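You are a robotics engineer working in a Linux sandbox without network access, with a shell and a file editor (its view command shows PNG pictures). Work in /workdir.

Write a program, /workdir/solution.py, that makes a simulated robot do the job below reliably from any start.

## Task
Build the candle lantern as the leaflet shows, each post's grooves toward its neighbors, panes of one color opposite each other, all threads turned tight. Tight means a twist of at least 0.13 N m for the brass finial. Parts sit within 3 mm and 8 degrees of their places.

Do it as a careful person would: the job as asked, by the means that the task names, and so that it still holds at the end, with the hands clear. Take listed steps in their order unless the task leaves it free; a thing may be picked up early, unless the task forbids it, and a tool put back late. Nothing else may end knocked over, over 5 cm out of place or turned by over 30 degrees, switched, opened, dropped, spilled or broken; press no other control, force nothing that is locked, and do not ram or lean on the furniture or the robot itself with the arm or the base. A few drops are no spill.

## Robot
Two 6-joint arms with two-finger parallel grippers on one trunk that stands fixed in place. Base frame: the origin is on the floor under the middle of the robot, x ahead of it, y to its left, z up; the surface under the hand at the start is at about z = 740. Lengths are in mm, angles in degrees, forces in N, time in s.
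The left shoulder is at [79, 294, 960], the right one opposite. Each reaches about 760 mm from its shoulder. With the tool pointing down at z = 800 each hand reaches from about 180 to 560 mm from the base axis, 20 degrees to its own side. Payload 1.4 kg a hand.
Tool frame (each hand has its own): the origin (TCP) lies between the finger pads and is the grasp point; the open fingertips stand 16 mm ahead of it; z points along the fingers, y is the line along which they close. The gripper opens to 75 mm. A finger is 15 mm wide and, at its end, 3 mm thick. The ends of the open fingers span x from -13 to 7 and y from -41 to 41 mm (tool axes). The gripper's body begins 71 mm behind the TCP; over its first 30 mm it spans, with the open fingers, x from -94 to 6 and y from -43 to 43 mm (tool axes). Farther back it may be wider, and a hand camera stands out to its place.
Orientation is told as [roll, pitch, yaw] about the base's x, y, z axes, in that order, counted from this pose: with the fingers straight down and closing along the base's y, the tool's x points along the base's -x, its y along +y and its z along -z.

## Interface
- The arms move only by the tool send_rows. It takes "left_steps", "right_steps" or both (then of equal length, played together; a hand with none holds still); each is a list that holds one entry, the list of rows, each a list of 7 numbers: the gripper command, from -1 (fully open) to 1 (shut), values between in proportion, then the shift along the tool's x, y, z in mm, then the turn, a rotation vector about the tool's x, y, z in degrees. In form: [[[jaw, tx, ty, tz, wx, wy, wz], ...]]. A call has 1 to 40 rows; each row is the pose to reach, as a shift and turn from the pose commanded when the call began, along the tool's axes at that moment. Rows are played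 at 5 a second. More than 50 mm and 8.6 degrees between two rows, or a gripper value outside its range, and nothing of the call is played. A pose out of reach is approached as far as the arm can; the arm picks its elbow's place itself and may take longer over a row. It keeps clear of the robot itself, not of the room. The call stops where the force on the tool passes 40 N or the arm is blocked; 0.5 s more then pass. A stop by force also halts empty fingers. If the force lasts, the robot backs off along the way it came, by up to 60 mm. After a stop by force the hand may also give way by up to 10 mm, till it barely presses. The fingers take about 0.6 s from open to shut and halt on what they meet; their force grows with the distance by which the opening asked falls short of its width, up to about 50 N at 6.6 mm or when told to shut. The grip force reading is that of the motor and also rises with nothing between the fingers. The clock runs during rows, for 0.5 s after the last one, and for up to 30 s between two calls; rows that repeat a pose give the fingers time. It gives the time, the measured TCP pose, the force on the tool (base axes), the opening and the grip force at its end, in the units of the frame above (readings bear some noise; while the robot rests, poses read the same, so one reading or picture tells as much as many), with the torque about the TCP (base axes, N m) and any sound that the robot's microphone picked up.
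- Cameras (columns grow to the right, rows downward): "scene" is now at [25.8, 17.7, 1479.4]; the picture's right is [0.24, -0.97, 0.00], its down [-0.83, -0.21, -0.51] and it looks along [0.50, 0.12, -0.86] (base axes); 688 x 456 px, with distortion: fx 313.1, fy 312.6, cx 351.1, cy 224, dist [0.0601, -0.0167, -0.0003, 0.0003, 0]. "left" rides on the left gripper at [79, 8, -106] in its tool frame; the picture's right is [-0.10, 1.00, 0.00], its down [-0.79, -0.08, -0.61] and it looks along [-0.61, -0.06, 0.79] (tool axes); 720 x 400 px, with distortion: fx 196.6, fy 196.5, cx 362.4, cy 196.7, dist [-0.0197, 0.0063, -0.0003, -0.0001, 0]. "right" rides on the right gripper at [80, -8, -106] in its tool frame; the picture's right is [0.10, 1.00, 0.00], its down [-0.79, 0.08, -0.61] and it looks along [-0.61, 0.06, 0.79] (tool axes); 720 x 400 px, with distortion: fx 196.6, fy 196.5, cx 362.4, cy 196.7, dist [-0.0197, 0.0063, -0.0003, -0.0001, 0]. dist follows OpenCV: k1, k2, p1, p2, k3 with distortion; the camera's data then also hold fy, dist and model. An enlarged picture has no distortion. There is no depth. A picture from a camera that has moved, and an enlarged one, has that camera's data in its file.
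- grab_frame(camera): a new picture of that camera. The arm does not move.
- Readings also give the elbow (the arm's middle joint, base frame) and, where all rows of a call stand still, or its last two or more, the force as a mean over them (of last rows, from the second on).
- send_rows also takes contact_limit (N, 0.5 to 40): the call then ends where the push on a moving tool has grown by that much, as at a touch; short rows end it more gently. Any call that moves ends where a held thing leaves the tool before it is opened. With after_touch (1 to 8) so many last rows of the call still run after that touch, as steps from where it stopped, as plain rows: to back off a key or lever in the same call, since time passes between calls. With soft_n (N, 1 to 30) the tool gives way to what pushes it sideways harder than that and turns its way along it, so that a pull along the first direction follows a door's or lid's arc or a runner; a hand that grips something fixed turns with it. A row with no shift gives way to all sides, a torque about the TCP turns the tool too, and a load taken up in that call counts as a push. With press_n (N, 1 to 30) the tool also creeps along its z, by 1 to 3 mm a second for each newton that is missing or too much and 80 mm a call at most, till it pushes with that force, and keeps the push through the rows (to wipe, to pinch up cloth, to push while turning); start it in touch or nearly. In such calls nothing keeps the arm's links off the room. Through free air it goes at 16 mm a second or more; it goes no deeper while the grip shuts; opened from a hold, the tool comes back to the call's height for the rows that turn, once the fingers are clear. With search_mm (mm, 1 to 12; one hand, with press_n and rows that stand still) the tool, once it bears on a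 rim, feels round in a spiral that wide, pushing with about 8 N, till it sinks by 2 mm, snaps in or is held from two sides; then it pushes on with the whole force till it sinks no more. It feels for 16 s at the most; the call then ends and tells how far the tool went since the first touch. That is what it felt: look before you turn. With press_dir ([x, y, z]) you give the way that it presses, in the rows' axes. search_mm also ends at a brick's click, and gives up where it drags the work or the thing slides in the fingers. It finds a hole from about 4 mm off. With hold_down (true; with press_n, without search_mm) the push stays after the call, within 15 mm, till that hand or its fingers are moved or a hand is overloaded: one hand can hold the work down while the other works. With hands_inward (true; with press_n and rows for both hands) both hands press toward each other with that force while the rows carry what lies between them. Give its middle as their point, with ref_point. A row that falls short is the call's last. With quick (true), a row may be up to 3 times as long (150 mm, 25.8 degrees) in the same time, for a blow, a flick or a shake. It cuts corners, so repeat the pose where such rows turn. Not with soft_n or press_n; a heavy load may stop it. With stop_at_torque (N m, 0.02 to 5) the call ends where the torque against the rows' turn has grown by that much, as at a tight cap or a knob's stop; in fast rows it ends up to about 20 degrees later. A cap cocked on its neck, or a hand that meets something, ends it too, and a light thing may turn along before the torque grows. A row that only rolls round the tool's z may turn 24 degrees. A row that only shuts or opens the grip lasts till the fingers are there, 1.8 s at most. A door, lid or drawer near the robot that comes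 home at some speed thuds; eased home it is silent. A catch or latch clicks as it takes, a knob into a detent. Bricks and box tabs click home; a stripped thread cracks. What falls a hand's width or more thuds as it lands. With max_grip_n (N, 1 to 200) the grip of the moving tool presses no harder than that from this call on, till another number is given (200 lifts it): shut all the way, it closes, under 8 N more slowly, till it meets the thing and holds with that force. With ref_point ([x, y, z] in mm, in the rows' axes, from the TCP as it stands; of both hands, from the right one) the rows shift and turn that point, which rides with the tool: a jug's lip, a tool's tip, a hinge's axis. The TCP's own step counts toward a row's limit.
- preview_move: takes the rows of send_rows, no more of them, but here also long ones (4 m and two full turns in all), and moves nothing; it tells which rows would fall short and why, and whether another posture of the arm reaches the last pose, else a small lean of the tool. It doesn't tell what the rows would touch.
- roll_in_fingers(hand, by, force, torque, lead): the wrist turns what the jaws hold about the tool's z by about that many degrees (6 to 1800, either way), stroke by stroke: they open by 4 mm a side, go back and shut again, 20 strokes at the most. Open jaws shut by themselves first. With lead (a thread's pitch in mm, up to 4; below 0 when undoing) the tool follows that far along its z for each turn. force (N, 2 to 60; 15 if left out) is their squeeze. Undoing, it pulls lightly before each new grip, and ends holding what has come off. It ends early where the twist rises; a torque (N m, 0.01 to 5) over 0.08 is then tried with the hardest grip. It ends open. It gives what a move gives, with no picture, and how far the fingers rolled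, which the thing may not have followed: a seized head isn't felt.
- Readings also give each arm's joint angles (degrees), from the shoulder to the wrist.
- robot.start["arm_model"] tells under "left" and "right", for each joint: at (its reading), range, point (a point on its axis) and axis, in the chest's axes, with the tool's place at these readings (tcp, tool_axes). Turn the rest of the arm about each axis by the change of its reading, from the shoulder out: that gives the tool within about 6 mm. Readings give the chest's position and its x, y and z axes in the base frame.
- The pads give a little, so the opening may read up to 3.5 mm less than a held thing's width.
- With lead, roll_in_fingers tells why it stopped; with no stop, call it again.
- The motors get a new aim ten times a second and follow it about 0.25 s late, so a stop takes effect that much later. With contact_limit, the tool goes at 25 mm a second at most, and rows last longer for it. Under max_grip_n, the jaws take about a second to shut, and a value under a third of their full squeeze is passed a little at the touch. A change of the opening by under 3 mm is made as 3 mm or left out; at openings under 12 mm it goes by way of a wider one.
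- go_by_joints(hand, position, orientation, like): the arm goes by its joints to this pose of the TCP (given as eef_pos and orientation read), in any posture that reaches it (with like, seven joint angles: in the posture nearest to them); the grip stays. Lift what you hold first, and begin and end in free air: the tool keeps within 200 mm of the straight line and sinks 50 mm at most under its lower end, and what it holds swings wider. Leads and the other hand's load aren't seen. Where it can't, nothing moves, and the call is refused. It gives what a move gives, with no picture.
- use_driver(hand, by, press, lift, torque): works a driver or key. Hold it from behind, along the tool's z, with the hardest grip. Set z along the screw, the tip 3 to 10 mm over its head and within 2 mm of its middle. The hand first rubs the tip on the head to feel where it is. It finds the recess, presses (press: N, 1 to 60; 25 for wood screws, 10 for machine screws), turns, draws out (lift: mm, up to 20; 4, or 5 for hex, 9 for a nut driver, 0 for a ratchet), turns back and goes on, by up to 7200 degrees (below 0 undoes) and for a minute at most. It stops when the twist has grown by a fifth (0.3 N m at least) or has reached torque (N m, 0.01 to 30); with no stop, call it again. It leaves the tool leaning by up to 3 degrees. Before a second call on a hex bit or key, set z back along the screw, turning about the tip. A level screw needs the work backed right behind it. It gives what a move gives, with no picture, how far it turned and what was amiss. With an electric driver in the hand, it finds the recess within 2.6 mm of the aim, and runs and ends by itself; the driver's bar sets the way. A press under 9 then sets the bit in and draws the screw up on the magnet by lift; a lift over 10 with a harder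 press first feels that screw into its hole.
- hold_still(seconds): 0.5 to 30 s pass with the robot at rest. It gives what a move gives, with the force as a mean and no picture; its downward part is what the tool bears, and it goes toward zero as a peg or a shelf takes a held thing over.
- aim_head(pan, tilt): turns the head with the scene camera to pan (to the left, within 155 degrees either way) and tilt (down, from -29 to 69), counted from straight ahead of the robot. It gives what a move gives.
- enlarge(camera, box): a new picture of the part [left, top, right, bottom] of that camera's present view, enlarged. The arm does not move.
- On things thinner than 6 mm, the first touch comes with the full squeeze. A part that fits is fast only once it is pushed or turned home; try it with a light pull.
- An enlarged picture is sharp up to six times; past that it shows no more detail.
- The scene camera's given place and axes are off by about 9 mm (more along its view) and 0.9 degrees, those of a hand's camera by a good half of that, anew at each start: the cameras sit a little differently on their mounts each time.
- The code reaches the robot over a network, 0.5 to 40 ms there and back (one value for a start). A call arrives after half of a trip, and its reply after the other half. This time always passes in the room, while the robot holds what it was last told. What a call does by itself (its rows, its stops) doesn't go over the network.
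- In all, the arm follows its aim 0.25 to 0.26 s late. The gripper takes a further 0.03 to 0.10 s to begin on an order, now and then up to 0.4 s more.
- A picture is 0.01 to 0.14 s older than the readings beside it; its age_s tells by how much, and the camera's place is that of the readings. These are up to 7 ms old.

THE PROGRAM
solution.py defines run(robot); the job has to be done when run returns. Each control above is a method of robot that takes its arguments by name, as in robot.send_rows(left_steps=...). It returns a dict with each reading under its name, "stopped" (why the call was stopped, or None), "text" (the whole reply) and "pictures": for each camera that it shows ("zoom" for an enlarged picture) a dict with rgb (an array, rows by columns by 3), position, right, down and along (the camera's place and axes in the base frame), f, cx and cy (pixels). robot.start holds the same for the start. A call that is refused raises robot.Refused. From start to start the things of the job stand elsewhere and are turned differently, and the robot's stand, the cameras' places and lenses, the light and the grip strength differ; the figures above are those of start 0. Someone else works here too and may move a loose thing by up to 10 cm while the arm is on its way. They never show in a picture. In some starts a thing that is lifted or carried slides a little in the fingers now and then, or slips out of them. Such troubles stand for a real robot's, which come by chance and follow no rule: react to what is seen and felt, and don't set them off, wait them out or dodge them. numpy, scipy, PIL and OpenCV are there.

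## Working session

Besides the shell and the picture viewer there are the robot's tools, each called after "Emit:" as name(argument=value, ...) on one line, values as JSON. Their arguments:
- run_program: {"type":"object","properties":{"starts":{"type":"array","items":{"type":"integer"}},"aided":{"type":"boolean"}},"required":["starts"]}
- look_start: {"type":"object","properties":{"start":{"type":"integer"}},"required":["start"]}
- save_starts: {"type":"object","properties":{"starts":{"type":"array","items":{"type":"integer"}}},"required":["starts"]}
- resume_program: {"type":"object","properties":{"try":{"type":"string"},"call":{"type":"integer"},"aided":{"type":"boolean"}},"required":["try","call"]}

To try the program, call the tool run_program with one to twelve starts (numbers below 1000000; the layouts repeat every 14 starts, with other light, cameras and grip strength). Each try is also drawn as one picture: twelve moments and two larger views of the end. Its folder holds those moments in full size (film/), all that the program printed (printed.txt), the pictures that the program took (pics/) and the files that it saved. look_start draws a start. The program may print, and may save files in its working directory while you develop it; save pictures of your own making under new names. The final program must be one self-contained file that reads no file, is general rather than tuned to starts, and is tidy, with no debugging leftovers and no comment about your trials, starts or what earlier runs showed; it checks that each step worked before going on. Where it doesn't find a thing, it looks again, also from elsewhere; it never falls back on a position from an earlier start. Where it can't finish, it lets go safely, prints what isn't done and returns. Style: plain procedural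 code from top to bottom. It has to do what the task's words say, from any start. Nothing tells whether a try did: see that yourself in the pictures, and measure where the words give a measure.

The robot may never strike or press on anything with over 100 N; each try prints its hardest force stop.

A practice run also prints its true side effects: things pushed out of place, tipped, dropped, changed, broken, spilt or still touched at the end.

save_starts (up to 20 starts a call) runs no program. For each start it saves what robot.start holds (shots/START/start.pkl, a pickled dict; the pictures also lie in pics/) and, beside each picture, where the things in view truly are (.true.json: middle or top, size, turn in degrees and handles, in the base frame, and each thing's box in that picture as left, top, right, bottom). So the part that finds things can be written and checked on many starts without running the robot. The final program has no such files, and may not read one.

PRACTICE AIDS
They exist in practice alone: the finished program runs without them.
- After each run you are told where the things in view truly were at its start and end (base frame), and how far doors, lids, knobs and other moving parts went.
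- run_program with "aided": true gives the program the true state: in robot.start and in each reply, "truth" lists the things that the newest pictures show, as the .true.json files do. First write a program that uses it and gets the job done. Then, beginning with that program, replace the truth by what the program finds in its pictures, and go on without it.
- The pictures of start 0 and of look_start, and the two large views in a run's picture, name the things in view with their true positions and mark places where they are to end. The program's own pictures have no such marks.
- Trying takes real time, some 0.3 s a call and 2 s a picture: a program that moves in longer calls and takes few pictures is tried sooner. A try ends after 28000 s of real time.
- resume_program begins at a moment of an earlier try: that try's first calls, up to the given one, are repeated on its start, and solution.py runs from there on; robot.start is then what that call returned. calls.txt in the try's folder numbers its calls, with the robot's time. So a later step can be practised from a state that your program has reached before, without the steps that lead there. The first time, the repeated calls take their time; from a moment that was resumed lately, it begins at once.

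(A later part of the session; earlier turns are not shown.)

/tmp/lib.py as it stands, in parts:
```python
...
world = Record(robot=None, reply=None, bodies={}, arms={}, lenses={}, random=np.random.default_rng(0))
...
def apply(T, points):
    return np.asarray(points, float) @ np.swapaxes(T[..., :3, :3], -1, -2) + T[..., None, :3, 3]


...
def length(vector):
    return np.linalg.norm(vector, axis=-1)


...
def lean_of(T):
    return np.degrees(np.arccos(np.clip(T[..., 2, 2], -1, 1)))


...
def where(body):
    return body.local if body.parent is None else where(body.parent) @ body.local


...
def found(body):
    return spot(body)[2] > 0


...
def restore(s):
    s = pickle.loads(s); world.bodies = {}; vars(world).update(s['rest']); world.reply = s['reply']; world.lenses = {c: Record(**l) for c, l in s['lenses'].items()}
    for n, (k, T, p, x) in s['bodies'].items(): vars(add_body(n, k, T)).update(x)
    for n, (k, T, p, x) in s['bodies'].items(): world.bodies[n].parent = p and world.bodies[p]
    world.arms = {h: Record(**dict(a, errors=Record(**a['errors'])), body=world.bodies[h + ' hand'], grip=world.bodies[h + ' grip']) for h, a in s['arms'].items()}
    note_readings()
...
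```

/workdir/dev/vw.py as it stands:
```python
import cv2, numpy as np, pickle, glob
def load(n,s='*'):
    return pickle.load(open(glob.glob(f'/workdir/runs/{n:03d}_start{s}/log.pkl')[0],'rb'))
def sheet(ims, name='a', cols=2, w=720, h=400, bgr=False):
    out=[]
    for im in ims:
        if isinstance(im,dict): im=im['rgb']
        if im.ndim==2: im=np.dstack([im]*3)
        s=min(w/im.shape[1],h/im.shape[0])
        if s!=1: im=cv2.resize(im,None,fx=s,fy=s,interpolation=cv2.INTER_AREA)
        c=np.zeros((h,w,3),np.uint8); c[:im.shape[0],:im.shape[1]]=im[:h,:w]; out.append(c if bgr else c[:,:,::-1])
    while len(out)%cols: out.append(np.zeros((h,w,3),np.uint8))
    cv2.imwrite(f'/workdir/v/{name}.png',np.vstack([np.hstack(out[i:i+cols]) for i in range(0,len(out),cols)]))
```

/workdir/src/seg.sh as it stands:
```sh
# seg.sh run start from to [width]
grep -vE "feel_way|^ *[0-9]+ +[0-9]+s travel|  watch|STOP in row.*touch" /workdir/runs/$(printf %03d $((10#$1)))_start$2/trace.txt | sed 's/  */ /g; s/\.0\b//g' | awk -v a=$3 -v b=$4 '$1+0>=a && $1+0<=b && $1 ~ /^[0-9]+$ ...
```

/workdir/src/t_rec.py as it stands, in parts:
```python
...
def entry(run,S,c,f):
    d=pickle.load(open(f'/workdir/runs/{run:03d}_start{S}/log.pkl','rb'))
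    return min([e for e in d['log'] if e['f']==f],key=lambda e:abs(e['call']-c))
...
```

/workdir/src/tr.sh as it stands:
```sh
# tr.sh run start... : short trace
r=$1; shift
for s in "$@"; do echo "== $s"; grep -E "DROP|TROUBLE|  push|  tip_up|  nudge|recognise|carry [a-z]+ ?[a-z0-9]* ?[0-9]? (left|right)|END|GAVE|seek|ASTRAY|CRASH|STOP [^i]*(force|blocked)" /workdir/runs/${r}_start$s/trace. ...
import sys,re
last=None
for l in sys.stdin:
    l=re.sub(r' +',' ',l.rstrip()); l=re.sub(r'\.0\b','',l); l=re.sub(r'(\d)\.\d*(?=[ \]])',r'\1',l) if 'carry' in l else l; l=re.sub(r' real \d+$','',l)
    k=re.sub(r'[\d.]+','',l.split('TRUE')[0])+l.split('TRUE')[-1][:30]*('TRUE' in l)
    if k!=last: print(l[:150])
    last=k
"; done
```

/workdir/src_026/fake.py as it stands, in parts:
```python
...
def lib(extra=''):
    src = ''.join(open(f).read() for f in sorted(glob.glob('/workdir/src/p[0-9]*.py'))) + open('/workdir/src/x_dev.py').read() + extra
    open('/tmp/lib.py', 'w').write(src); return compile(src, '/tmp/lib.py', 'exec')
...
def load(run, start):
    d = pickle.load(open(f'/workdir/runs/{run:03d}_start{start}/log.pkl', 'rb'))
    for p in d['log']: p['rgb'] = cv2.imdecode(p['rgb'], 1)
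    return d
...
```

```bash
cd /workdir/src; sh seg.sh 057 131 1071 1160 260
```

```text
1071 1505s look r n3 base 0.71/363 pane 3 0.91/174 drift 1.4/0.1 off 1 at [-1.2 50.7 20.2 -0. 0.3 -0.2]
1071 1505s persist return_rack 
1071 1505s persist fit_parts 
1071 1505s carry frame right tilt 10 cost 1.5 to [ 0. 0. 139. 0. 0. 0.] real 2003
1077 1514s look r n2 frame 0.90/573 drift 2/0.2 off 1.1 at [ 370. -361.7 740. 0. -0. -117.5]
1082 1520s take width 31.3
1090 1532s look r n3 frame 0.85/612 base 0.96/281 drift 1.1/0.1 off 0.8 slide [ 0.3 0.3 -0. 0.3 -170. 0.4] miss [ 2.6 -0.5 32.5 0.3 0. -0.1]
1096 1536s look r n3 frame 0.85/612 base 0.97/284 drift 1.2/0.1 off 0.6 slide [ 0. -0. 0.1 0. -170.1 0. ] miss [ 1.3 0. 25.7 0. -0.3 -0.1]
1102 1540s look r n3 frame 0.85/619 base 0.97/286 drift 1.5/0.1 off 0.3 slide [ -0. 0.1 0. 0. -170.1 -0.2] miss [ 0.9 0.2 24.5 0. -0.3 -0.1]
1102 1540s DROP frame [327. -29.6 903.5]
1105 1544s carry TROUBLE the frame slipped out of the fingers
1105 1544s regroup None 
1122 1557s find_lost scene [('base', []), ('frame', [])]
1125 1557s find base [ 0. 0. -10000.] 0.25
1125 1557s likeliest frame 1 [2.45, 2.26, 2.23, 2.1, 2.07, 2.01] [367. -29. 795. 34.] [362. -21. 811. 44.] [378. -32. 773. 23.]
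1133 1580s likeliest frame 3 [0.79, 0.79, 0.74, 0.73] [345. -29. 747. 1.] [365. -23. 798. 34.] [360. -48. 798. 37.]
1133 1580s recognise frame False TRUE []
1135 1586s STOP stopped in row 6 (right hand): the force on the tool passed its limit at 67 N (the readings are from after the stop); the commanded pose is now the measured one ['stops so far: 1, the hardest at 67 N'] [-0.3 -0.2 5.4]
1135 1586s resurvey TROUBLE the right arm was stopped: stopped in row 6 (right hand): the force on the tool passed its limit at 67 N (the readings are from after the stop); the commanded pose is now the measured one
1135 1586s regroup TROUBLE the right arm was stopped: stopped in row 6 (right hand): the force on the tool passed its limit at 67 N (the readings are from after the stop); the commanded pose is now the measured one
1135 1586s regroup None 
1136 1590s STOP None ['stops so far: 1, the hardest at 67 N'] [ 0.3 0.2 -0.5]
1137 1595s STOP None ['stops so far: 1, the hardest at 67 N'] [-0.2 -0.3 0.2]
1138 1600s STOP None ['stops so far: 1, the hardest at 67 N'] [0.4 0.4 0.8]
1139 1605s STOP None ['stops so far: 1, the hardest at 67 N'] [ 0.7 0.8 -0.2]
1139 1605s ASTRAY [ -7.6 -1.9 -10.9 1.9 -0.7 -1.6] [-87.2 -15.8 103.6 62.7 90.3 -5.3] [-85.8 -15.5 100.5 64.5 92.9 -5.7] ["right joints allow a turn about the tool's z of: [130, -120]", 'stops so far: 1, the hardest at 67 N']
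1140 1606s STOP None ['stops so far: 1, the hardest at 67 N']
1140 1606s ASTRAY [ -7.6 -1.8 -11. 1.9 -0.8 -1.6] [-87.2 -15.8 103.6 62.7 90.3 -5.3] [-85.8 -15.6 100.6 64.4 92.9 -5.7] ['stops so far: 1, the hardest at 67 N']
1141 1607s STOP None ['stops so far: 1, the hardest at 67 N'] [ 0.2 0.1 -0.1]
1142 1608s STOP None ['stops so far: 1, the hardest at 67 N']
1154 1608s find_lost scene [('base', [])]
1157 1608s find base [ 0. 0. -10000.] 0.12
1157 1608s seek_from_above ['base']
1158 1618s STOP None ['stops so far: 1, the hardest at 67 N'] [ 0. -0.3 -0.5]
1159 1619s STOP None ['stops so far: 1, the hardest at 67 N']
```

```bash
cd /workdir/src; sh tr.sh 057 124 128 129 | grep -v "carry \(cup\|candle\|post\|base\|finial\|frame\)" | head -70
```

```text
== 124
 332 423s DROP post 0 [525.2 -26.5 797.6]
 359 456s recognise post 0 True [524.4 -25.4 814.2] lean 0 fallen None score 1.03 TRUE []
 386 513s recognise post 0 True [ 542.8 -414.1 802. ] lean 0 None score 1.14 TRUE []
 526 678s carry pane 0 left tilt 30 cost 0 to [ -0 -50 20 0 0 180]
 587 746s carry pane 1 left tilt 40 cost 1 to [ 0 50 20 0 0 180]
 605 778s DROP pane 1 [353.8 118.8 848.3]
 632 807s recognise pane 1 False TRUE []
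 632 807s seek_from_above ['pane 1']
 648 842s recognise pane 1 False TRUE []
 913 1307s seek_from_above ['pane 1']
 929 1340s recognise pane 1 False TRUE []
1022 1500s recognise pane 1 False TRUE []
1158 1723s seek_from_above ['pane 1']
1174 1756s recognise pane 1 False TRUE []
1479 2249s seek_from_above ['pane 1']
1495 2284s recognise pane 1 False TRUE []
1757 2720s seek_from_above ['pane 1']
1773 2756s recognise pane 1 False TRUE []
2070 3274s seek_from_above ['pane 1']
2087 3313s recognise pane 1 False TRUE []
2344 3772s seek_from_above ['pane 1']
2360 3809s recognise pane 1 False TRUE []
2550 4166s seek_from_above ['pane 1']
2567 4204s recognise pane 1 False TRUE []
2777 4590s CRASH Traceback (most recent call last):
2777 4590s END real 5382 cpu 1110 MB 599
== 128
 101 128s recognise candle True [611.2 -34.5 774. ] lean 0 None score 0.87 TRUE []
 108 153s look TROUBLE the finial 1 is not where it was
 134 184s recognise finial 1 True [401.8 -53.8 752.6] lean 0 None score 1.95 TRUE []
 484 634s carry pane 1 left tilt 25 cost 0 to [ -0 -50 20 0 0 180]
 545 699s carry pane 0 left tilt 30 cost 1 to [ 0 50 20 0 0 180]
 563 731s DROP pane 0 [339.3 62.9 860.2]
 590 762s recognise pane 0 False TRUE []
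 606 786s seek_from_above ['pane 0']
 622 825s recognise pane 0 False TRUE []
 700 974s recognise pane 0 True [717.9 557.4 781.2] lean 47 fallen None score 0.61 TRUE []
 701 981s carry pane 0 left tilt 30 cost 1 to [ 0 50 20 0 0 0]
 711 994s take TROUBLE the fingers did not get the pane 0
 737 1023s recognise pane 0 False TRUE []
 737 1023s seek_from_above ['pane 0']
 754 1071s recognise pane 0 False TRUE []
 881 1356s recognise pane 0 True [730.1 564.4 765. ] lean 88 fallen None score 0.66 TRUE []
 882 1365s carry pane 0 left tilt 70 cost 4 to [ 0 50 20 0 0 0]
 892 1380s take TROUBLE the fingers did not get the pane 0
 914 1414s recognise pane 0 True [722.5 558. 773.2] lean 88 fallen None score 0.70 TRUE []
 915 1423s carry pane 0 left tilt 60 cost 3 to [ 0 50 20 0 0 0]
 925 1441s take TROUBLE the fingers did not get the pane 0
 950 1482s recognise pane 0 False TRUE []
 956 1490s seek_from_above ['pane 0']
 972 1533s recognise pane 0 False TRUE []
1004 1604s recognise pane 0 False TRUE []
1204 1980s recognise pane 0 True [726.4 561.9 768.6] lean 88 fallen None score 0.73 TRUE []
1206 1993s carry pane 0 left tilt 70 cost 4 to [ 0 50 20 0 0 180]
1216 2008s take TROUBLE the fingers did not get the pane 0
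1238 2038s recognise pane 0 False TRUE []
1252 2062s seek_from_above ['pane 0']
1265 2094s recognise pane 0 False TRUE []
1293 2154s recognise pane 0 True [722.9 582.2 778.4] lean 83 fallen None score 0.82 TRUE []
1294 2161s carry pane 0 left tilt 70 cost 5 to [ 0 50 20 0 0 180]
1304 2176s take TROUBLE the fingers did not get the pane 0
1330 2215s recognise pane 0 False TRUE []
1336 2222s seek_from_above ['pane 0']
1350 2252s recognise pane 0 True [723.4 553.5 774. ] lean 88 fallen None score 0.72 TRUE []
1351 2259s carry pane 0 left tilt 70 cost 4 to [ 0 50 20 0 0 0]
1361 2274s take TROUBLE the fingers did not get the pane 0
1383 2302s recognise pane 0 False TRUE []
1383 2302s seek_from_above ['pane 0']
1398 2336s recognise pane 0 False TRUE []
```

```bash
cd /workdir/src; grep -h "END real" ../runs/057_*/trace.txt; ls -la --time-style=full-iso ../runs/057_start129 | head -20; for s in 121 122 123 124 125 126 127 128 130 131 132; do ls -la --time-style=full-iso ../runs/057_start$s/trace.txt | cut -c24-70; done; dmesg 2>/dev/null | tail -5; cat /sys/fs/cgroup/memory.max /sys/fs/cgroup/memory.events 2>/dev/null; free -m
```

```text
1172 1587s END real 2312 cpu 201 MB 432
1309 1821s END real 2389 cpu 241 MB 461
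1050 1345s END real 2003 cpu 181 MB 366
2777 4590s END real 5382 cpu 1110 MB 599
1059 1415s END real 2065 cpu 190 MB 380
 971 1200s END real 1813 cpu 156 MB 340
1199 1532s END real 2201 cpu 208 MB 407
1779 3025s END real 4145 cpu 597 MB 511
1230 1784s END real 2515 cpu 229 MB 460
2101 2713s END real 3517 cpu 572 MB 491
 984 1253s END real 1912 cpu 169 MB 368
total 1648
drwxr-xr-x   4 agent agent    4096 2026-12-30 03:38:28.524773096 +0000 .
drwxr-xr-x 159 agent agent    4096 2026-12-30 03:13:17.412717866 +0000 ..
-rw-r--r--   1 agent agent   17458 1970-01-01 00:00:00.000000000 +0000 calls.txt
drwxr-xr-x   2 agent agent    4096 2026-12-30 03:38:28.372773090 +0000 film
-rw-r--r--   1 agent agent 1429924 1970-01-01 00:00:00.000000000 +0000 film.png
drwxr-xr-x   2 agent agent   24576 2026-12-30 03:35:54.352767461 +0000 pics
-rw-r--r--   1 agent agent     247 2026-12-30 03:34:27.900764301 +0000 printed.txt
-rw-r--r--   1 agent agent  158219 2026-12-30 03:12:23.908397327 +0000 solution.py
-rw-r--r--   1 agent agent   22170 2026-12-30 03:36:08.668767984 +0000 trace.txt
t 34458 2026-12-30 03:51:50.548802409 +0000 ../
t 37827 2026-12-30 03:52:41.652804277 +0000 ../
t 30572 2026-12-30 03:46:18.112790259 +0000 ../
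t 81004 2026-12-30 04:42:59.336914571 +0000 ../
t 30214 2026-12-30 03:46:55.832791637 +0000 ../
t 28164 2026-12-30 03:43:09.416783362 +0000 ../
t 34877 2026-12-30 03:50:01.048798407 +0000 ../
t 52771 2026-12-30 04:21:57.872868465 +0000 ../
t 37175 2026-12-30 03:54:25.780808082 +0000 ../
t 63046 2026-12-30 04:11:57.248846513 +0000 ../
t 28688 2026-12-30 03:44:22.088786018 +0000 ../
               total        used        free      shared  buff/cache   available
Mem:            3984         397        3476          13         392        3587
Swap:              0           0           0
```

```bash
cd /workdir/src; sh tr.sh 057 129 | tail -22; n=$(grep -n "out of reach" ../runs/057_start129/trace.txt | head -1 | cut -d: -f1); sed -n "$((n-14)),$((n+4))p" ../runs/057_start129/trace.txt | sed 's/  */ /g' | cut -c1-220
```

```text
 151 214s carry finial 1 left tilt 65 cost 2 to [351 407 742 4 14 -30]
 176 256s recognise finial 1 True [350.7 405.3 752.6] lean 0 None score 1.91 TRUE []
 176 256s carry base left tilt 20 cost 0 to [330 0 740 -0 -0 -90]
 196 294s carry cup left tilt 25 cost 2 to [ 0 0 16 -0 -0 -105]
 239 344s carry candle left tilt 30 cost 0 to [ 0 0 19 0 0 -75]
 283 395s carry post 3 right tilt 25 cost 0 to [ 50 -50 15 0 0 90]
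 345 460s carry post 0 left tilt 35 cost 1 to [-50 -50 15 0 0 0]
 407 527s carry post 2 left tilt 55 cost 1 to [-50 50 15 -0 -0 -90]
 424 550s DROP post 2 [565.8 -90.2 793.6]
 450 582s recognise post 2 True [565.2 -91.5 819.1] lean 0 holder score 0.85 TRUE []
 452 598s carry post 2 left tilt 65 cost 1 to [-50 50 15 -0 -0 -90]
 513 661s carry post 1 right tilt 35 cost 4 to [50 50 15 0 0 90]
 564 720s carry post 1 right tilt 20 cost 0 to [ 50 50 15 0 0 180]
 596 757s carry pane 0 left tilt 25 cost 0 to [ -0 -50 20 0 0 180]
 613 779s DROP pane 0 [413.7 351.7 814.1]
 640 807s recognise pane 0 True [404.1 249.7 783.2] lean 90 fallen None score 1.20 TRUE []
 642 823s carry pane 0 left tilt 60 cost 1 to [ 0 50 20 0 0 180]
 686 876s carry pane 1 left tilt 30 cost 3 to [ -0 -50 20 0 0 180]
 699 898s DROP pane 1 [522.4 415.6 774.7]
 727 929s recognise pane 1 True [521. 414.8 807.5] lean 2 rack score 0.92 TRUE []
 729 946s carry pane 1 left tilt 25 cost 0 to [ -0 -50 20 0 0 180]
 772 1000s carry pane 2 left tilt 30 cost 3 to [-50 0 20 -0 -0 -90]
 758 983s look l n3 pane 1 0.77/372 base 0.89/309 drift 1.7/0.2 off 0.3 slide [ 0. 0. 0.1 0.1 -155.4 0.6] miss [ 0.3 0.1 124.4 0.3 -0.4 -0. ]
 759 984s feel_way left 0.0 [-0.2 -0.2 0. ]
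 760 986s feel_way left 0.0 [ 2. -1.8 0.2]
 764 987s look l n3 pane 1 0.73/355 base 0.87/308 drift 0.9/0.1 off 0.5 slide [ -0.1 -0. 0. 0.1 -155.3 0.4] miss [ 0.7 1.1 110.4 0.2 -0.3 -0. ]
 765 993s feel_way left 0.0 [-0.3 0. -0.2]
 766 996s STOP in row 9 touch [-0.2 0.5 0.2]
 766 996s feel_way left 2.6 [-0.2 0.5 0.2]
 772 1000s look l n3 base 0.83/362 pane 1 0.86/166 drift 1.1/0.2 off 0.7 at [ 1.1 -49.5 20. -0.4 -0.1 179.9]
 772 1000s persist fit_panes 
 772 1000s carry pane 2 left tilt 30 cost 3.3 to [-50. 0. 20. -0. -0. -90.] real 1304
 778 1015s look l n2 rack 0.90/1110 pane 2 0.72/246 drift 1.4/0.3 off 0.3 at [-0. 22.8 8. 2.5 0. -0.2]
 780 1018s feel_way left 0.0 [0.2 0.4 1. ]
 781 1019s feel_way left 0.0 [0.1 0. 0.4]
 783 1022s take width 4.3
 784 1023s carry TROUBLE a pose is out of reach
 784 1023s regroup None 
 796 1032s carry pane 2 left tilt 30 cost 0.6 to [-50. 0. 20. -0. -0. -90.] real 1344
 800 1049s watch right dist 273 along 0.99
 804 1050s look l n3 pane 2 0.84/443 base 0.84/262 drift 0.4/0.1 off 0.4 slide [ 1.7 -0.3 5.3 0.4 -156.2 0.6] miss [-13. 0.7 146.1 0.5 6. 0.1]
```

```bash
cd /workdir/src; cat p7_plan.py
```

```text
# ---------------------------------------------------------------- planning a grip

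def pinches(points, yaws, tilts, low):
    """Poses of the tool in a body's frame that pinch it at these points, with the fingertips no lower than low."""
    grasps = []
    for point in points:
        for tilt in tilts:
            slant = np.radians(abs(tilt))
            depth = np.clip(16 - (point[2] - low - 5.5 * np.sin(slant)) / np.cos(slant), 3, 14)
            grasps.append(tool(point, np.asarray(yaws, float), tilt) @ pose((0, 0, -depth)))
    return np.concatenate(grasps)


def four_ways(grasps):
    return np.concatenate([upright(yaw=yaw) @ grasps for yaw in range(0, 360, 90)])


def handling(grasps, width, opening, force, tilt):
    return Record(grasps=grasps, width=width, opening=opening, force=force, tilt=tilt)


ALL_ROUND = np.arange(0, 360, 15.)
HANDLING = {
    'base': handling(four_ways(pinches([(ROD_PITCH, ROD_PITCH, 118)], (135, -45), range(-20, 50, 10), 0)), 4.5, 30, 200, 15),
    'rack': handling(pinches([(x, y, 21) for x in (-46, 0, 46) for y in SLOTS], (0, 180), (*range(-10, 55, 10), 55), 11), 24, 38, 200, 30),
    'cup': handling(pinches([(0, 0, 13)], ALL_ROUND, range(0, 55, 5), 6.5), 49.6, 64, 20, 20),
    'candle': handling(pinches([(0, 0, 54)], ALL_ROUND, range(0, 65, 10), 0), 40, 56, 20, 20),
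    'post': handling(pinches([(0, 0, POST_HEIGHT - 13)], (0, 90, 180, 270), range(-15, 70, 5), 0), 20, 34, 35, 20),
    'frame': handling(four_ways(pinches([(x, 54, 7) for x in (-15, 0, 15)], (0, 180), range(-10, 55, 10), 2), ), 32, 48, 45, 10),
    'finial': handling(pinches([(0, 0, 7.5)], ALL_ROUND, range(0, 55, 5), 2), 21.4, 38, 20, 15),
}
for kind in PANES:
    HANDLING[kind] = handling(pinches([(x, 0, PANE_HEIGHT - 12) for x in (-18, 0, 18)], (0, 180), range(-30, 65, 5), 0), 5, 24, 35, 15)


def grips_all_round(points, yaws, tilts):
    """Poses of the tool in a body's frame that pinch it at these points, with the ends of the fingers or deeper."""
    return np.concatenate([tool(point, yaw, np.asarray(tilts, float)) @ pose((0, 0, -depth))
                           for point in points for yaw in yaws for depth in (8, 12)])


def righting(grasps, twins, leans):
    """How a fallen part may be gripped, which turns of it look alike, and at which leans it may be set down."""
    return Record(grasps=grasps, twins=np.array(twins), leans=np.array(leans, float))


ANY_TURN = upright(yaw=ALL_ROUND)
RIGHTING = {
    'base': righting(HANDLING['base'].grasps, [pose()], ()),
    'cup': righting(grips_all_round([(0, 0, 8), (0, 0, 11)], [0], range(-180, 180, 5)), ANY_TURN, (20, 40, 90)),
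    'candle': righting(grips_all_round([(0, 0, z) for z in (20, 34, 52)], [0], range(-180, 180, 10)), ANY_TURN, (12, 90)),
    'finial': righting(grips_all_round([(0, 0, 6), (0, 0, 8.5)], [0], range(-180, 180, 5)), ANY_TURN, (15, 30, 90)),
    'post': righting(grips_all_round([(0, 0, z) for z in (70, 90, 110)], range(0, 360, 90), range(-100, 101, 10)), [pose(), FLIPS['post']], (90,)),
    'frame': righting(grips_all_round([(x, 54, 5) for x in (-20, 0, 20)], (0, 180), range(-60, 61, 10)), [*QUARTERS, *QUARTERS @ FLIPS['frame']], (20,)),
}
for kind in PANES:
    RIGHTING[kind] = righting(pinches([(x, 0, PANE_HEIGHT - z) for z in (12, 4) for x in range(-32, 33, 16)], (0, 180), range(-60, 71, 10), 0),
                              [pose(), FLIPS[kind]], ())
ENTRY = {'cup': BASE_TOP - RECESS_FLOOR, 'candle': 18 - CUP_FLOOR, 'post': ROD_TOP - POCKET_FLOOR, 'finial': 4.5,
         'frame': ROD_TOP - POCKET_FLOOR - POST_HEIGHT, **dict.fromkeys(PANES, PANE_HEIGHT)}


def targets(parent, poses, entry=0., costs=0., direct=False):
    """Poses in a parent, one of which a body is to take.

    It has to be lowered the last entry mm. Direct: it is not carried there, but lifted by entry and moved straight.
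    """
    poses = np.asarray(poses)
    return Record(parent=parent, poses=poses.reshape(-1, 4, 4), entry=entry, costs=(np.zeros(poses.shape[:-2]) + costs).ravel(), direct=direct)


def in_room(parent, local):
    return local if parent is None else where(parent) @ local


def holder_of(body):
    return next((hand for hand in SIDE if load_of(hand) is body), None)


def grasp_of(hand):
    return inverse(where(load_of(hand))) @ hand_pose(hand)


def host_of(body):
    """What a body sits in, or the base if it has fallen on that."""
    base = world.bodies['base']
    on_base = body.fallen and np.abs(middle_of(body.kind, inverse(where(base)) @ where(body))[:2]).max() < 70
    return base if on_base else body.parent


def top_of(parent):
    return corners_of(family(lineage(parent)[-1]))[:, 2].max() if parent else TABLE


def hover_height(body, T, parent):
    """How far over the grasp T the open hand is clear of a body and of what it stands in."""
    own = 20 if body.fallen else body.shape.box[:, 2].max() - HANDLING[body.kind].grasps[:, 2, 3].min()
    return np.maximum(top_of(parent) - T[..., 2, 3], own) + 30


def approach_height(body, T, grasp, parent):
    """How far over its place T a carried body, and the open hand after it, are clear of all that belongs to the parent."""
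    return np.maximum(top_of(parent) - T[..., 2, 3] + 14, hover_height(body, T @ grasp, parent))


def lift_height(body):
    """How far a body has to rise until it is free."""
    own, others = skin_points([body]), skin_points(standing_but(family(body)))
    near = others[cKDTree(own[:, :2]).query(others[:, :2], distance_upper_bound=9)[0] < 9]
    return max(near[:, 2].max(initial=0) - own[:, 2].min() + 12, 36)


def withdrawn(T, distance):
    """The tool moved back from T as nearly upward as the fingers allow, which is square to the line on which they close."""
    slope = T[..., 2, 1:2]
    return pose(np.asarray(distance, float)[..., None] * unit(UP - slope * T[..., :3, 1] - slope ** 2 * T[..., :3, 2])) @ T


def column(T, height):
    """Poses on the tool's way from T back by this distance."""
    return withdrawn(T[..., None, :, :], np.asarray(height, float)[..., None] * np.array([0, .1, .25, .45, .7, 1]))


def strain(hand, paths):
    """A cost for paths that come near the arm's limits, infinite beyond them."""
    least = slack(hand, joints_for(hand, paths)).min(-1)
    return np.where(least > 4, (np.maximum(24 - least, 0) / 12) ** 2, np.inf)


def over_table(mover, T):
    return (T[..., 2, :3] @ mover.corners.T).min(-1) + T[..., 2, 3] > TABLE + 1


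def choose(body, goal):
    """The best hand, grasp and target for a body; None if there is no way.

    A fallen part that is hard to get at may be taken with the fingers barely open, or askew.
    """
    if lies_flat(body):
        return None
    how = HANDLING[body.kind]
    plan = best_grip(body, goal, how.opening, 0)
    if body.fallen and not holder_of(body):
        plan = plan or best_grip(body, goal, how.width + 9, 0)
        for skew in (1, 1.5, 2):
            plan = plan or best_grip(body, goal, how.opening, skew)
    return plan


def best_grip(body, goal, opening, skew):
    held, how, start = holder_of(body), HANDLING[body.kind], where(body)
    ends, best = in_room(goal.parent, goal.poses), None
    twins, grasps = pose()[None], grasp_of(held)[None] if held else how.grasps
    if body.fallen and not held:
        twins, grasps = RIGHTING[body.kind].twins, RIGHTING[body.kind].grasps
    skews = from_six(world.random.uniform(-skew, skew, (len(twins), len(grasps), 6)) * (0, 2, 0, 12, 0, 15))
    picks, lift = start @ twins[:, None] @ grasps @ skews, 0 if goal.direct else lift_height(body)
    hovers = hover_height(body, picks, None if held else host_of(body))

    def drop_paths(grasp, ends):
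        if not goal.direct:
            return column(ends @ grasp, approach_height(body, ends, grasp, goal.parent))
        ways = start @ from_six(to_six(inverse(start) @ ends)[:, None] * np.linspace(0, 1, 7)[:, None])
        return np.concatenate([column(ends @ grasp, hover_height(body, ends @ grasp, goal.parent)), raised(ways, goal.entry) @ grasp], 1)

    for hand in [held] if held else SIDE:
        mover, known = hand_bulk(hand, opening), {}
        before, after = surroundings(hand, [], []), surroundings(hand, family(body), [])

        def tightness(path, around):
            key = (path[[0, -1]].round(2) + 0.).tobytes()
            if key not in known:
                gap = clearance(hand, joints_for(hand, path), mover, around, 12).min()
                known[key] = (12 - gap) ** 2 / 40 if gap > 1 else np.inf
            return known[key]

        pick_costs = np.abs(180 - lean_of(picks) - how.tilt) / 40 + (body.kind in PANES) * np.maximum(grasps[:, 2, 3] - 110, 0) / 8
        if not held:
            free, skin = over_table(mover, picks), thin(hand_shape(SIDE[hand], round(opening)).skin, 150)
            free[free] = piecewise(lambda T: before.tree.query(apply(T, skin), distance_upper_bound=3)[0].min(-1), picks[free], 500) > 2
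            paths = np.concatenate([column(picks[free], hovers[free]), raised(picks[free], np.maximum(hovers[free], lift))[:, None]], 1)
            pick_costs[free] += strain(hand, paths)
            pick_costs[~free] = np.inf
        drop_costs = np.full((len(grasps), len(ends)), np.inf)
        for g in np.flatnonzero(np.isfinite(pick_costs).any(0)):
            free = over_table(mover, ends @ grasps[g])
            if free.any():
                drop_costs[g, free] = strain(hand, drop_paths(grasps[g], ends[free])) + goal.costs[free]
        least = pick_costs + drop_costs.min(1, initial=np.inf)
        for t, g in zip(*np.unravel_index(np.argsort(least, axis=None), least.shape)):
            if least[t, g] >= (best.cost if best else np.inf) or len(known) > 1500:
                break
            pick_cost = pick_costs[t, g] + (0 if held else tightness(column(picks[t, g], hovers[t, g]), before))
            for k in np.argsort(drop_costs[g])[:60 if held else 16]:
                limit = best.cost if best else np.inf
                if pick_cost + drop_costs[g, k] >= limit:
                    break
                cost = pick_cost + drop_costs[g, k] + tightness(drop_paths(grasps[g], ends[[k]])[0], after)
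                if cost < limit:
                    best = Record(hand=hand, twin=twins[t], grasp=grasps[g], skew=skews[t, g], opening=opening,
                                  target=goal.poses[k], cost=cost)
    return best
```

```bash
cd /workdir/src; cat t_rec.py | head -30; grep -l "recognise post . True.*lean \(8\|9\)" ../runs/0[45]*/trace.txt
```

```text
# t_rec.py run:start:call ... : rerun logged recognitions offline, show overlays
from fake import *
exec(lib())
def unpack(p):
    q=as_picture(p['cam'], dict(p, rgb=cv2.imdecode(p['rgb'],1))); q.robot=p.get('robot',q.robot); return q
def entry(run,S,c,f):
    d=pickle.load(open(f'/workdir/runs/{run:03d}_start{S}/log.pkl','rb'))
    return min([e for e in d['log'] if e['f']==f],key=lambda e:abs(e['call']-c))
if __name__=='__main__':
    ims=[]
    for a in sys.argv[1:]:
        run,S,c=map(int,a.split(':')); e=entry(run,S,c,'recognise'); restore(e['state'])
        for b in things(): vars(b).setdefault('hints',[])
        P=[unpack(p) for p in e['pics']]; body=world.bodies[e['body']]
        r=recognise(P,body,e['T'],.3)
        print(a,r,middle_of(body.kind,where(body)),lean_of(where(body)),body.parent and body.parent.name, [('%.2f %.2f'%(h.score,h.share),middle_of(body.kind,h.pose).round()) for h in body.hints])
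        for p in P: ims.append(draw(p,[b for b in things() if found(b)]))
    sheet(ims,'p',3)
../runs/045_start85/trace.txt
../runs/050_start113/trace.txt
../runs/050_start117/trace.txt
../runs/050_start118/trace.txt
../runs/050_start120/trace.txt
../runs/057_start121/trace.txt
../runs/057_start122/trace.txt
../runs/057_start125/trace.txt
```

```bash
cd /workdir/src; cat > t_flip.py <<'E'
from fake import *
exec(lib())
for run,S in [(45,85),(50,113),(50,117),(50,118),(50,120),(57,121),(57,122),(57,125)]:
    d=pickle.load(open(f'/workdir/runs/{run:03d}_start{S}/log.pkl','rb')); L=d['log']
    for i,e in enumerate(L):
        if e['f']=='recognise' and e['body'].startswith('post'):
            restore(e['after']); b=world.bodies[e['body']]
            if not found(b) or lean_of(where(b))<60: continue
            last=b.last; T=where(b)
            nxt=[x for x in L[i:] if x['f']=='look' and x['args'][1]==e['body']]
            if not nxt: continue
            restore(nxt[0]['after']); T2=where(world.bodies[e['body']])
            foot,top=apply(T2,[(0,0,0),(0,0,124)])
            print(run,S,e['body'],'drop foot',last[:3,3],'lean',lean_of(last).round(),'chosen foot',foot,'top',top,'d foot %.0f top %.0f'%(length((foot-last[:3,3])[:2]),length((top-last[:3,3])[:2])))
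E
OMP_NUM_THREADS=1 python3 t_flip.py
```

```text
45 85 post 3 drop foot [416.2  -6.3 884.6] lean 2.0 chosen foot [435.1  -5.2 750.3] top [439.3 118.7 749.9] d foot 19 top 127
50 113 post 0 drop foot [448.9  43.6 883.6] lean 15.0 chosen foot [309.   42.7 769.7] top [431.8  25.6 771.5] d foot 140 top 25
50 113 post 0 drop foot [350.6 341.8 751.3] lean 90.0 chosen foot [330.6 218.7 748.8] top [347.2 341.6 749.8] d foot 125 top 3
50 117 post 3 drop foot [ 340.9 -113.8  945.7] lean 6.0 chosen foot [ 216.7 -239.5  749.5] top [ 293.3 -142.   749.9] d foot 177 top 55
50 118 post 2 drop foot [ 440.7 -134.1  917.7] lean 10.0 chosen foot [ 562.7 -250.5  755.9] top [ 481.1 -158.1  769.5] d foot 169 top 47
50 118 post 2 drop foot [ 562.7 -250.5  755.9] lean 84.0 chosen foot [ 608.1 -237.8  750.8] top [ 500.4 -178.4  766.4] d foot 47 top 95
50 120 post 3 drop foot [ 351.7 -303.9  835.9] lean 8.0 chosen foot [ 334.3 -297.7  751.6] top [ 262.1 -197.   750.6] d foot 18 top 140
57 121 post 3 drop foot [578.  -78.5 822.2] lean 6.0 chosen foot [611.9 -49.3 750. ] top [488.1 -42.1 749.1] d foot 45 top 97
57 121 post 2 drop foot [386.7 -46.6 918.7] lean 1.0 chosen foot [ 414.7 -102.1  752.1] top [ 341.9 -202.5  751.3] d foot 62 top 162
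57 122 post 3 drop foot [624.1 -78.2 798.5] lean 3.0 chosen foot [ 605.7 -103.2  750.1] top [ 482.5 -117.2  749.7] d foot 31 top 147
57 122 post 3 drop foot [ 604.8 -102.8  785.8] lean 90.0 chosen foot [ 602.3 -101.5  750. ] top [ 480.9 -126.6  749.2] d foot 3 top 126
57 122 post 3 drop foot [329.3 340.5 747.4] lean 90.0 chosen foot [332.  341.6 749.9] top [293.4 223.8 749.2] d foot 3 top 122
57 125 post 0 drop foot [478.9 -84.7 805.1] lean 3.0 chosen foot [ 514.7 -193.9  763.2] top [468.3 -79.7 750.2] d foot 115 top 12
```

```bash
cd /workdir/runs; grep -h "recognise.*True.*TRUE \[(" */trace.txt | sed 's/  */ /g' | grep -v "lean [0-9] " | cut -c1-200 | head -40
```

```text
 128 175s recognise frame True [ 431.5 -179.5 758.3] lean 11 fallen None score 2.24 TRUE [([432.0, -178.0, 759.0], -167.0, 12)]
 326 474s recognise post 0 True [341.3 8.7 769.8] lean 90 fallen None score 1.64 TRUE [([341.0, 10.0, 770.0], -78.0, 90)]
 368 541s recognise post 1 True [340.2 8.7 769.5] lean 90 fallen None score 1.50 TRUE [([341.0, 10.0, 770.0], -78.0, 90)]
 375 551s recognise post 0 True [390.4 -14.9 778.9] lean 63 fallen None score 0.44 TRUE [([442.0, -12.0, 762.0], -89.0, 79)]
 452 662s recognise post 1 True [340.8 9.8 769.6] lean 90 fallen None score 1.50 TRUE [([341.0, 10.0, 770.0], -78.0, 90)]
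 459 672s recognise post 0 True [417.6 -14.6 773.4] lean 67 fallen None score 0.62 TRUE [([442.0, -12.0, 762.0], -89.0, 79)]
 487 734s recognise post 0 True [565.4 259.9 748.8] lean 90 fallen None score 1.66 TRUE [([563.0, 263.0, 750.0], 152.0, 90)]
 587 884s recognise post 1 True [340.8 9.5 769.8] lean 90 fallen None score 1.05 TRUE [([341.0, 10.0, 770.0], -78.0, 90)]
 612 924s recognise post 1 True [340.6 9.6 769.2] lean 90 fallen None score 1.64 TRUE [([341.0, 10.0, 770.0], -78.0, 90)]
 637 964s recognise post 1 True [340.7 7.9 770.5] lean 90 fallen None score 0.98 TRUE [([341.0, 10.0, 770.0], -78.0, 90)]
 662 999s recognise post 1 True [340.5 9.3 769.7] lean 90 fallen None score 1.56 TRUE [([341.0, 10.0, 770.0], -78.0, 90)]
 687 1032s recognise post 1 True [340.8 9.2 769.6] lean 90 fallen None score 1.39 TRUE [([341.0, 10.0, 770.0], -78.0, 90)]
 712 1067s recognise post 1 True [341.3 9.7 770.1] lean 90 fallen None score 0.96 TRUE [([341.0, 10.0, 770.0], -78.0, 90)]
 737 1102s recognise post 1 True [340.6 9.1 769.6] lean 90 fallen None score 1.14 TRUE [([341.0, 10.0, 770.0], -78.0, 90)]
 358 536s recognise candle True [462.6 177.4 758. ] lean 89 fallen None score 0.74 TRUE [([461.0, 178.0, 760.0], 160.0, 90)]
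 517 816s recognise finial 2 True [309.9 30.1 770. ] lean 89 fallen None score 1.13 TRUE [([308.0, 31.0, 770.0], 98.0, 90)]
 538 856s recognise finial 2 True [309.6 29.4 770.1] lean 89 fallen None score 1.22 TRUE [([308.0, 31.0, 770.0], 98.0, 90)]
 559 896s recognise finial 2 True [309.8 29.6 769.9] lean 90 fallen None score 1.50 TRUE [([308.0, 31.0, 770.0], 98.0, 90)]
 580 937s recognise finial 2 True [309.6 29.8 769.7] lean 91 fallen None score 1.31 TRUE [([308.0, 31.0, 770.0], 98.0, 90)]
 601 979s recognise finial 2 True [309.6 29.6 769.6] lean 89 fallen None score 1.35 TRUE [([308.0, 31.0, 770.0], 98.0, 90)]
 622 1020s recognise finial 2 True [311.4 29.7 768.8] lean 97 fallen None score 0.95 TRUE [([308.0, 31.0, 770.0], 98.0, 90)]
 643 1062s recognise finial 2 True [309.3 29.3 770.7] lean 90 fallen None score 1.31 TRUE [([308.0, 31.0, 770.0], 98.0, 90)]
 664 1102s recognise finial 2 True [309.6 28.8 770.3] lean 90 fallen None score 1.25 TRUE [([308.0, 31.0, 770.0], 98.0, 90)]
 685 1141s recognise finial 2 True [309.6 30.1 769.8] lean 87 fallen None score 1.24 TRUE [([308.0, 31.0, 770.0], 98.0, 90)]
 706 1179s recognise finial 2 True [309.5 29.8 769.8] lean 88 fallen None score 1.33 TRUE [([308.0, 31.0, 770.0], 98.0, 90)]
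 294 459s recognise finial 2 True [ 291.9 -165.5 749.1] lean 115 fallen None score 1.74 TRUE [([305.0, -171.0, 749.0], 159.0, 114)]
 318 517s recognise finial 2 True [ 526.2 -331.4 750.5] lean 90 fallen None score 1.74 TRUE [([540.0, -335.0, 750.0], 171.0, 90)]
 436 680s recognise finial 0 True [ 481.8 -120.5 761.3] lean 88 fallen None score 1.36 TRUE [([494.0, -124.0, 762.0], -91.0, 90)]
 458 722s recognise finial 0 True [ 482.3 -120.2 761.5] lean 89 fallen None score 1.68 TRUE [([494.0, -124.0, 762.0], -91.0, 90)]
 480 764s recognise finial 0 True [ 481.9 -119.8 762. ] lean 89 fallen None score 1.63 TRUE [([494.0, -124.0, 762.0], -91.0, 90)]
 502 806s recognise finial 0 True [ 481.7 -120.7 761.8] lean 88 fallen None score 1.27 TRUE [([494.0, -124.0, 762.0], -91.0, 90)]
 524 847s recognise finial 0 True [ 481.8 -120.4 762.1] lean 89 fallen None score 1.69 TRUE [([494.0, -124.0, 762.0], -91.0, 90)]
 546 889s recognise finial 0 True [ 481.5 -120. 761.5] lean 90 fallen None score 1.50 TRUE [([494.0, -124.0, 762.0], -91.0, 90)]
 568 930s recognise finial 0 True [ 481.5 -120.2 761.8] lean 88 fallen None score 1.72 TRUE [([494.0, -124.0, 762.0], -91.0, 90)]
 669 1089s recognise finial 3 True [ 622.9 -180.2 748.5] lean 112 fallen None score 1.77 TRUE [([635.0, -183.0, 749.0], -155.0, 114)]
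 693 1149s recognise finial 3 True [ 397.3 -208.8 749.9] lean 90 fallen None score 1.22 TRUE [([410.0, -214.0, 750.0], -164.0, 90)]
 217 322s recognise finial 0 True [264.2 145. 750.7] lean 89 fallen None score 1.72 TRUE [([260.0, 158.0, 750.0], -4.0, 90)]
 254 383s recognise finial 0 True [306.6 235.8 750.9] lean 90 fallen None score 1.77 TRUE [([300.0, 250.0, 750.0], -112.0, 90)]
 277 419s recognise finial 0 True [306.4 236.3 749.6] lean 92 fallen None score 1.14 TRUE [([300.0, 250.0, 750.0], -112.0, 90)]
 319 492s recognise finial 0 True [307.1 236.4 750.1] lean 90 fallen None score 1.74 TRUE [([300.0, 250.0, 750.0], -112.0, 90)]
```

```bash
cd /workdir; cat > solution.py <<'E'
def run(robot):
    r = robot.grab_frame(camera='scene')
    for t in r['truth']:
        if 'post' in t['name']: print(t)
E
```

```text
(no output)
```

Emit:
resume_program(try="057_start125", call=366, aided=true)

```text
start 125: the program ran to its end; ended at 518 s after 1 calls; force stops 0; side effects: none; picture: runs/058_start125/film.png
truly, at the start (base frame, mm): lantern base middle [511.0, -9.0, 820.0], turned 14.0 degrees; grooved post middle [538.0, -160.0, 814.0], turned -87.0 degrees; grooved post middle [541.0, -210.0, 814.0], turned -87.0 degrees; grooved post middle [543.0, -260.0, 814.0], turned -87.0 degrees; grooved post middle [545.0, -310.0, 814.0], turned -87.0 degrees; candle cup middle [328.0, 93.0, 749.0], turned 105.0 degrees; pillar candle middle [633.0, 135.0, 774.0], turned -76.0 degrees; pink pane middle [352.0, 291.0, 808.0], turned -95.0 degrees; teal pane middle [442.0, 283.0, 808.0], turned -95.0 degrees; pink pane middle [402.0, 287.0, 808.0], turned -95.0 degrees; teal pane middle [492.0, 279.0, 808.0], turned -95.0 degrees; top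 frame middle [379.0, -190.0, 745.0], turned -95.0 degrees; brass finial middle [359.0, -35.0, 752.0], turned -170.0 degrees; brass finial middle [441.0, -414.0, 752.0], turned -19.0 degrees; brass finial middle [496.0, -437.0, 752.0], turned 78.0 degrees; brass finial middle [337.0, -335.0, 752.0], turned 4.0 degrees
truly, at the end (base frame, mm): lantern base middle [333.0, 0.0, 820.0], turned -1.0 degrees; grooved post middle [315.0, -472.0, 802.0], turned 30.0 degrees; grooved post middle [540.0, -211.0, 814.0], turned -80.0 degrees; grooved post middle [543.0, -261.0, 814.0], turned -87.0 degrees; grooved post middle [545.0, -311.0, 814.0], turned -87.0 degrees; candle cup middle [333.0, 0.0, 765.0], turned 119.0 degrees; pillar candle middle [334.0, -1.0, 794.0], turned -92.0 degrees; pink pane middle [352.0, 291.0, 808.0], turned -95.0 degrees; teal pane middle [442.0, 283.0, 808.0], turned -95.0 degrees; pink pane middle [402.0, 287.0, 808.0], turned -95.0 degrees; teal pane middle [492.0, 279.0, 808.0], turned -95.0 degrees; top frame middle [379.0, -190.0, 745.0], turned -95.0 degrees; brass finial middle [445.0, 141.0, 752.0], turned 60.0 degrees; brass finial middle [441.0, -414.0, 752.0], turned -19.0 degrees; brass finial middle [496.0, -437.0, 752.0], turned 78.0 degrees; brass finial middle [337.0, -335.0, 752.0], turned 4.0 degrees
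{'name': 'grooved post', 'centre': [315.0, -472.0, 802.0], 'size': [20.0, 20.0, 124.0], 'yaw': 30.0, 'tilt': 180, 'foot_top_z': [740.0, 864.0]}
{'name': 'grooved post', 'centre': [540.0, -211.0, 814.0], 'size': [20.0, 20.0, 124.0], 'yaw': -80.0, 'tilt': 0, 'foot_top_z': [752.0, 876.0]}
{'name': 'grooved post', 'centre': [543.0, -261.0, 814.0], 'size': [20.0, 20.0, 124.0], 'yaw': -87.0, 'tilt': 0, 'foot_top_z': [752.0, 876.0]}
{'name': 'grooved post', 'centre': [545.0, -311.0, 814.0], 'size': [20.0, 20.0, 124.0], 'yaw': -87.0, 'tilt': 0, 'foot_top_z': [752.0, 876.0]}
```

```bash
cd /workdir/src; cat > /tmp/t.py <<'E'
import sys; sys.path.insert(0,'/workdir/src')
from t_rec import *
ims=[]
for run,S,c in [(57,125,338),(57,125,366),(57,121,478),(57,121,504)]:
    e=entry(run,S,c,'recognise'); restore(e['state'])
    for p in e['pics'][:2]: ims.append(cv2.imdecode(p['rgb'],1))
sheet(ims,'p',2)
E
OMP_NUM_THREADS=1 python3 /tmp/t.py
```

```text
(no output)
```

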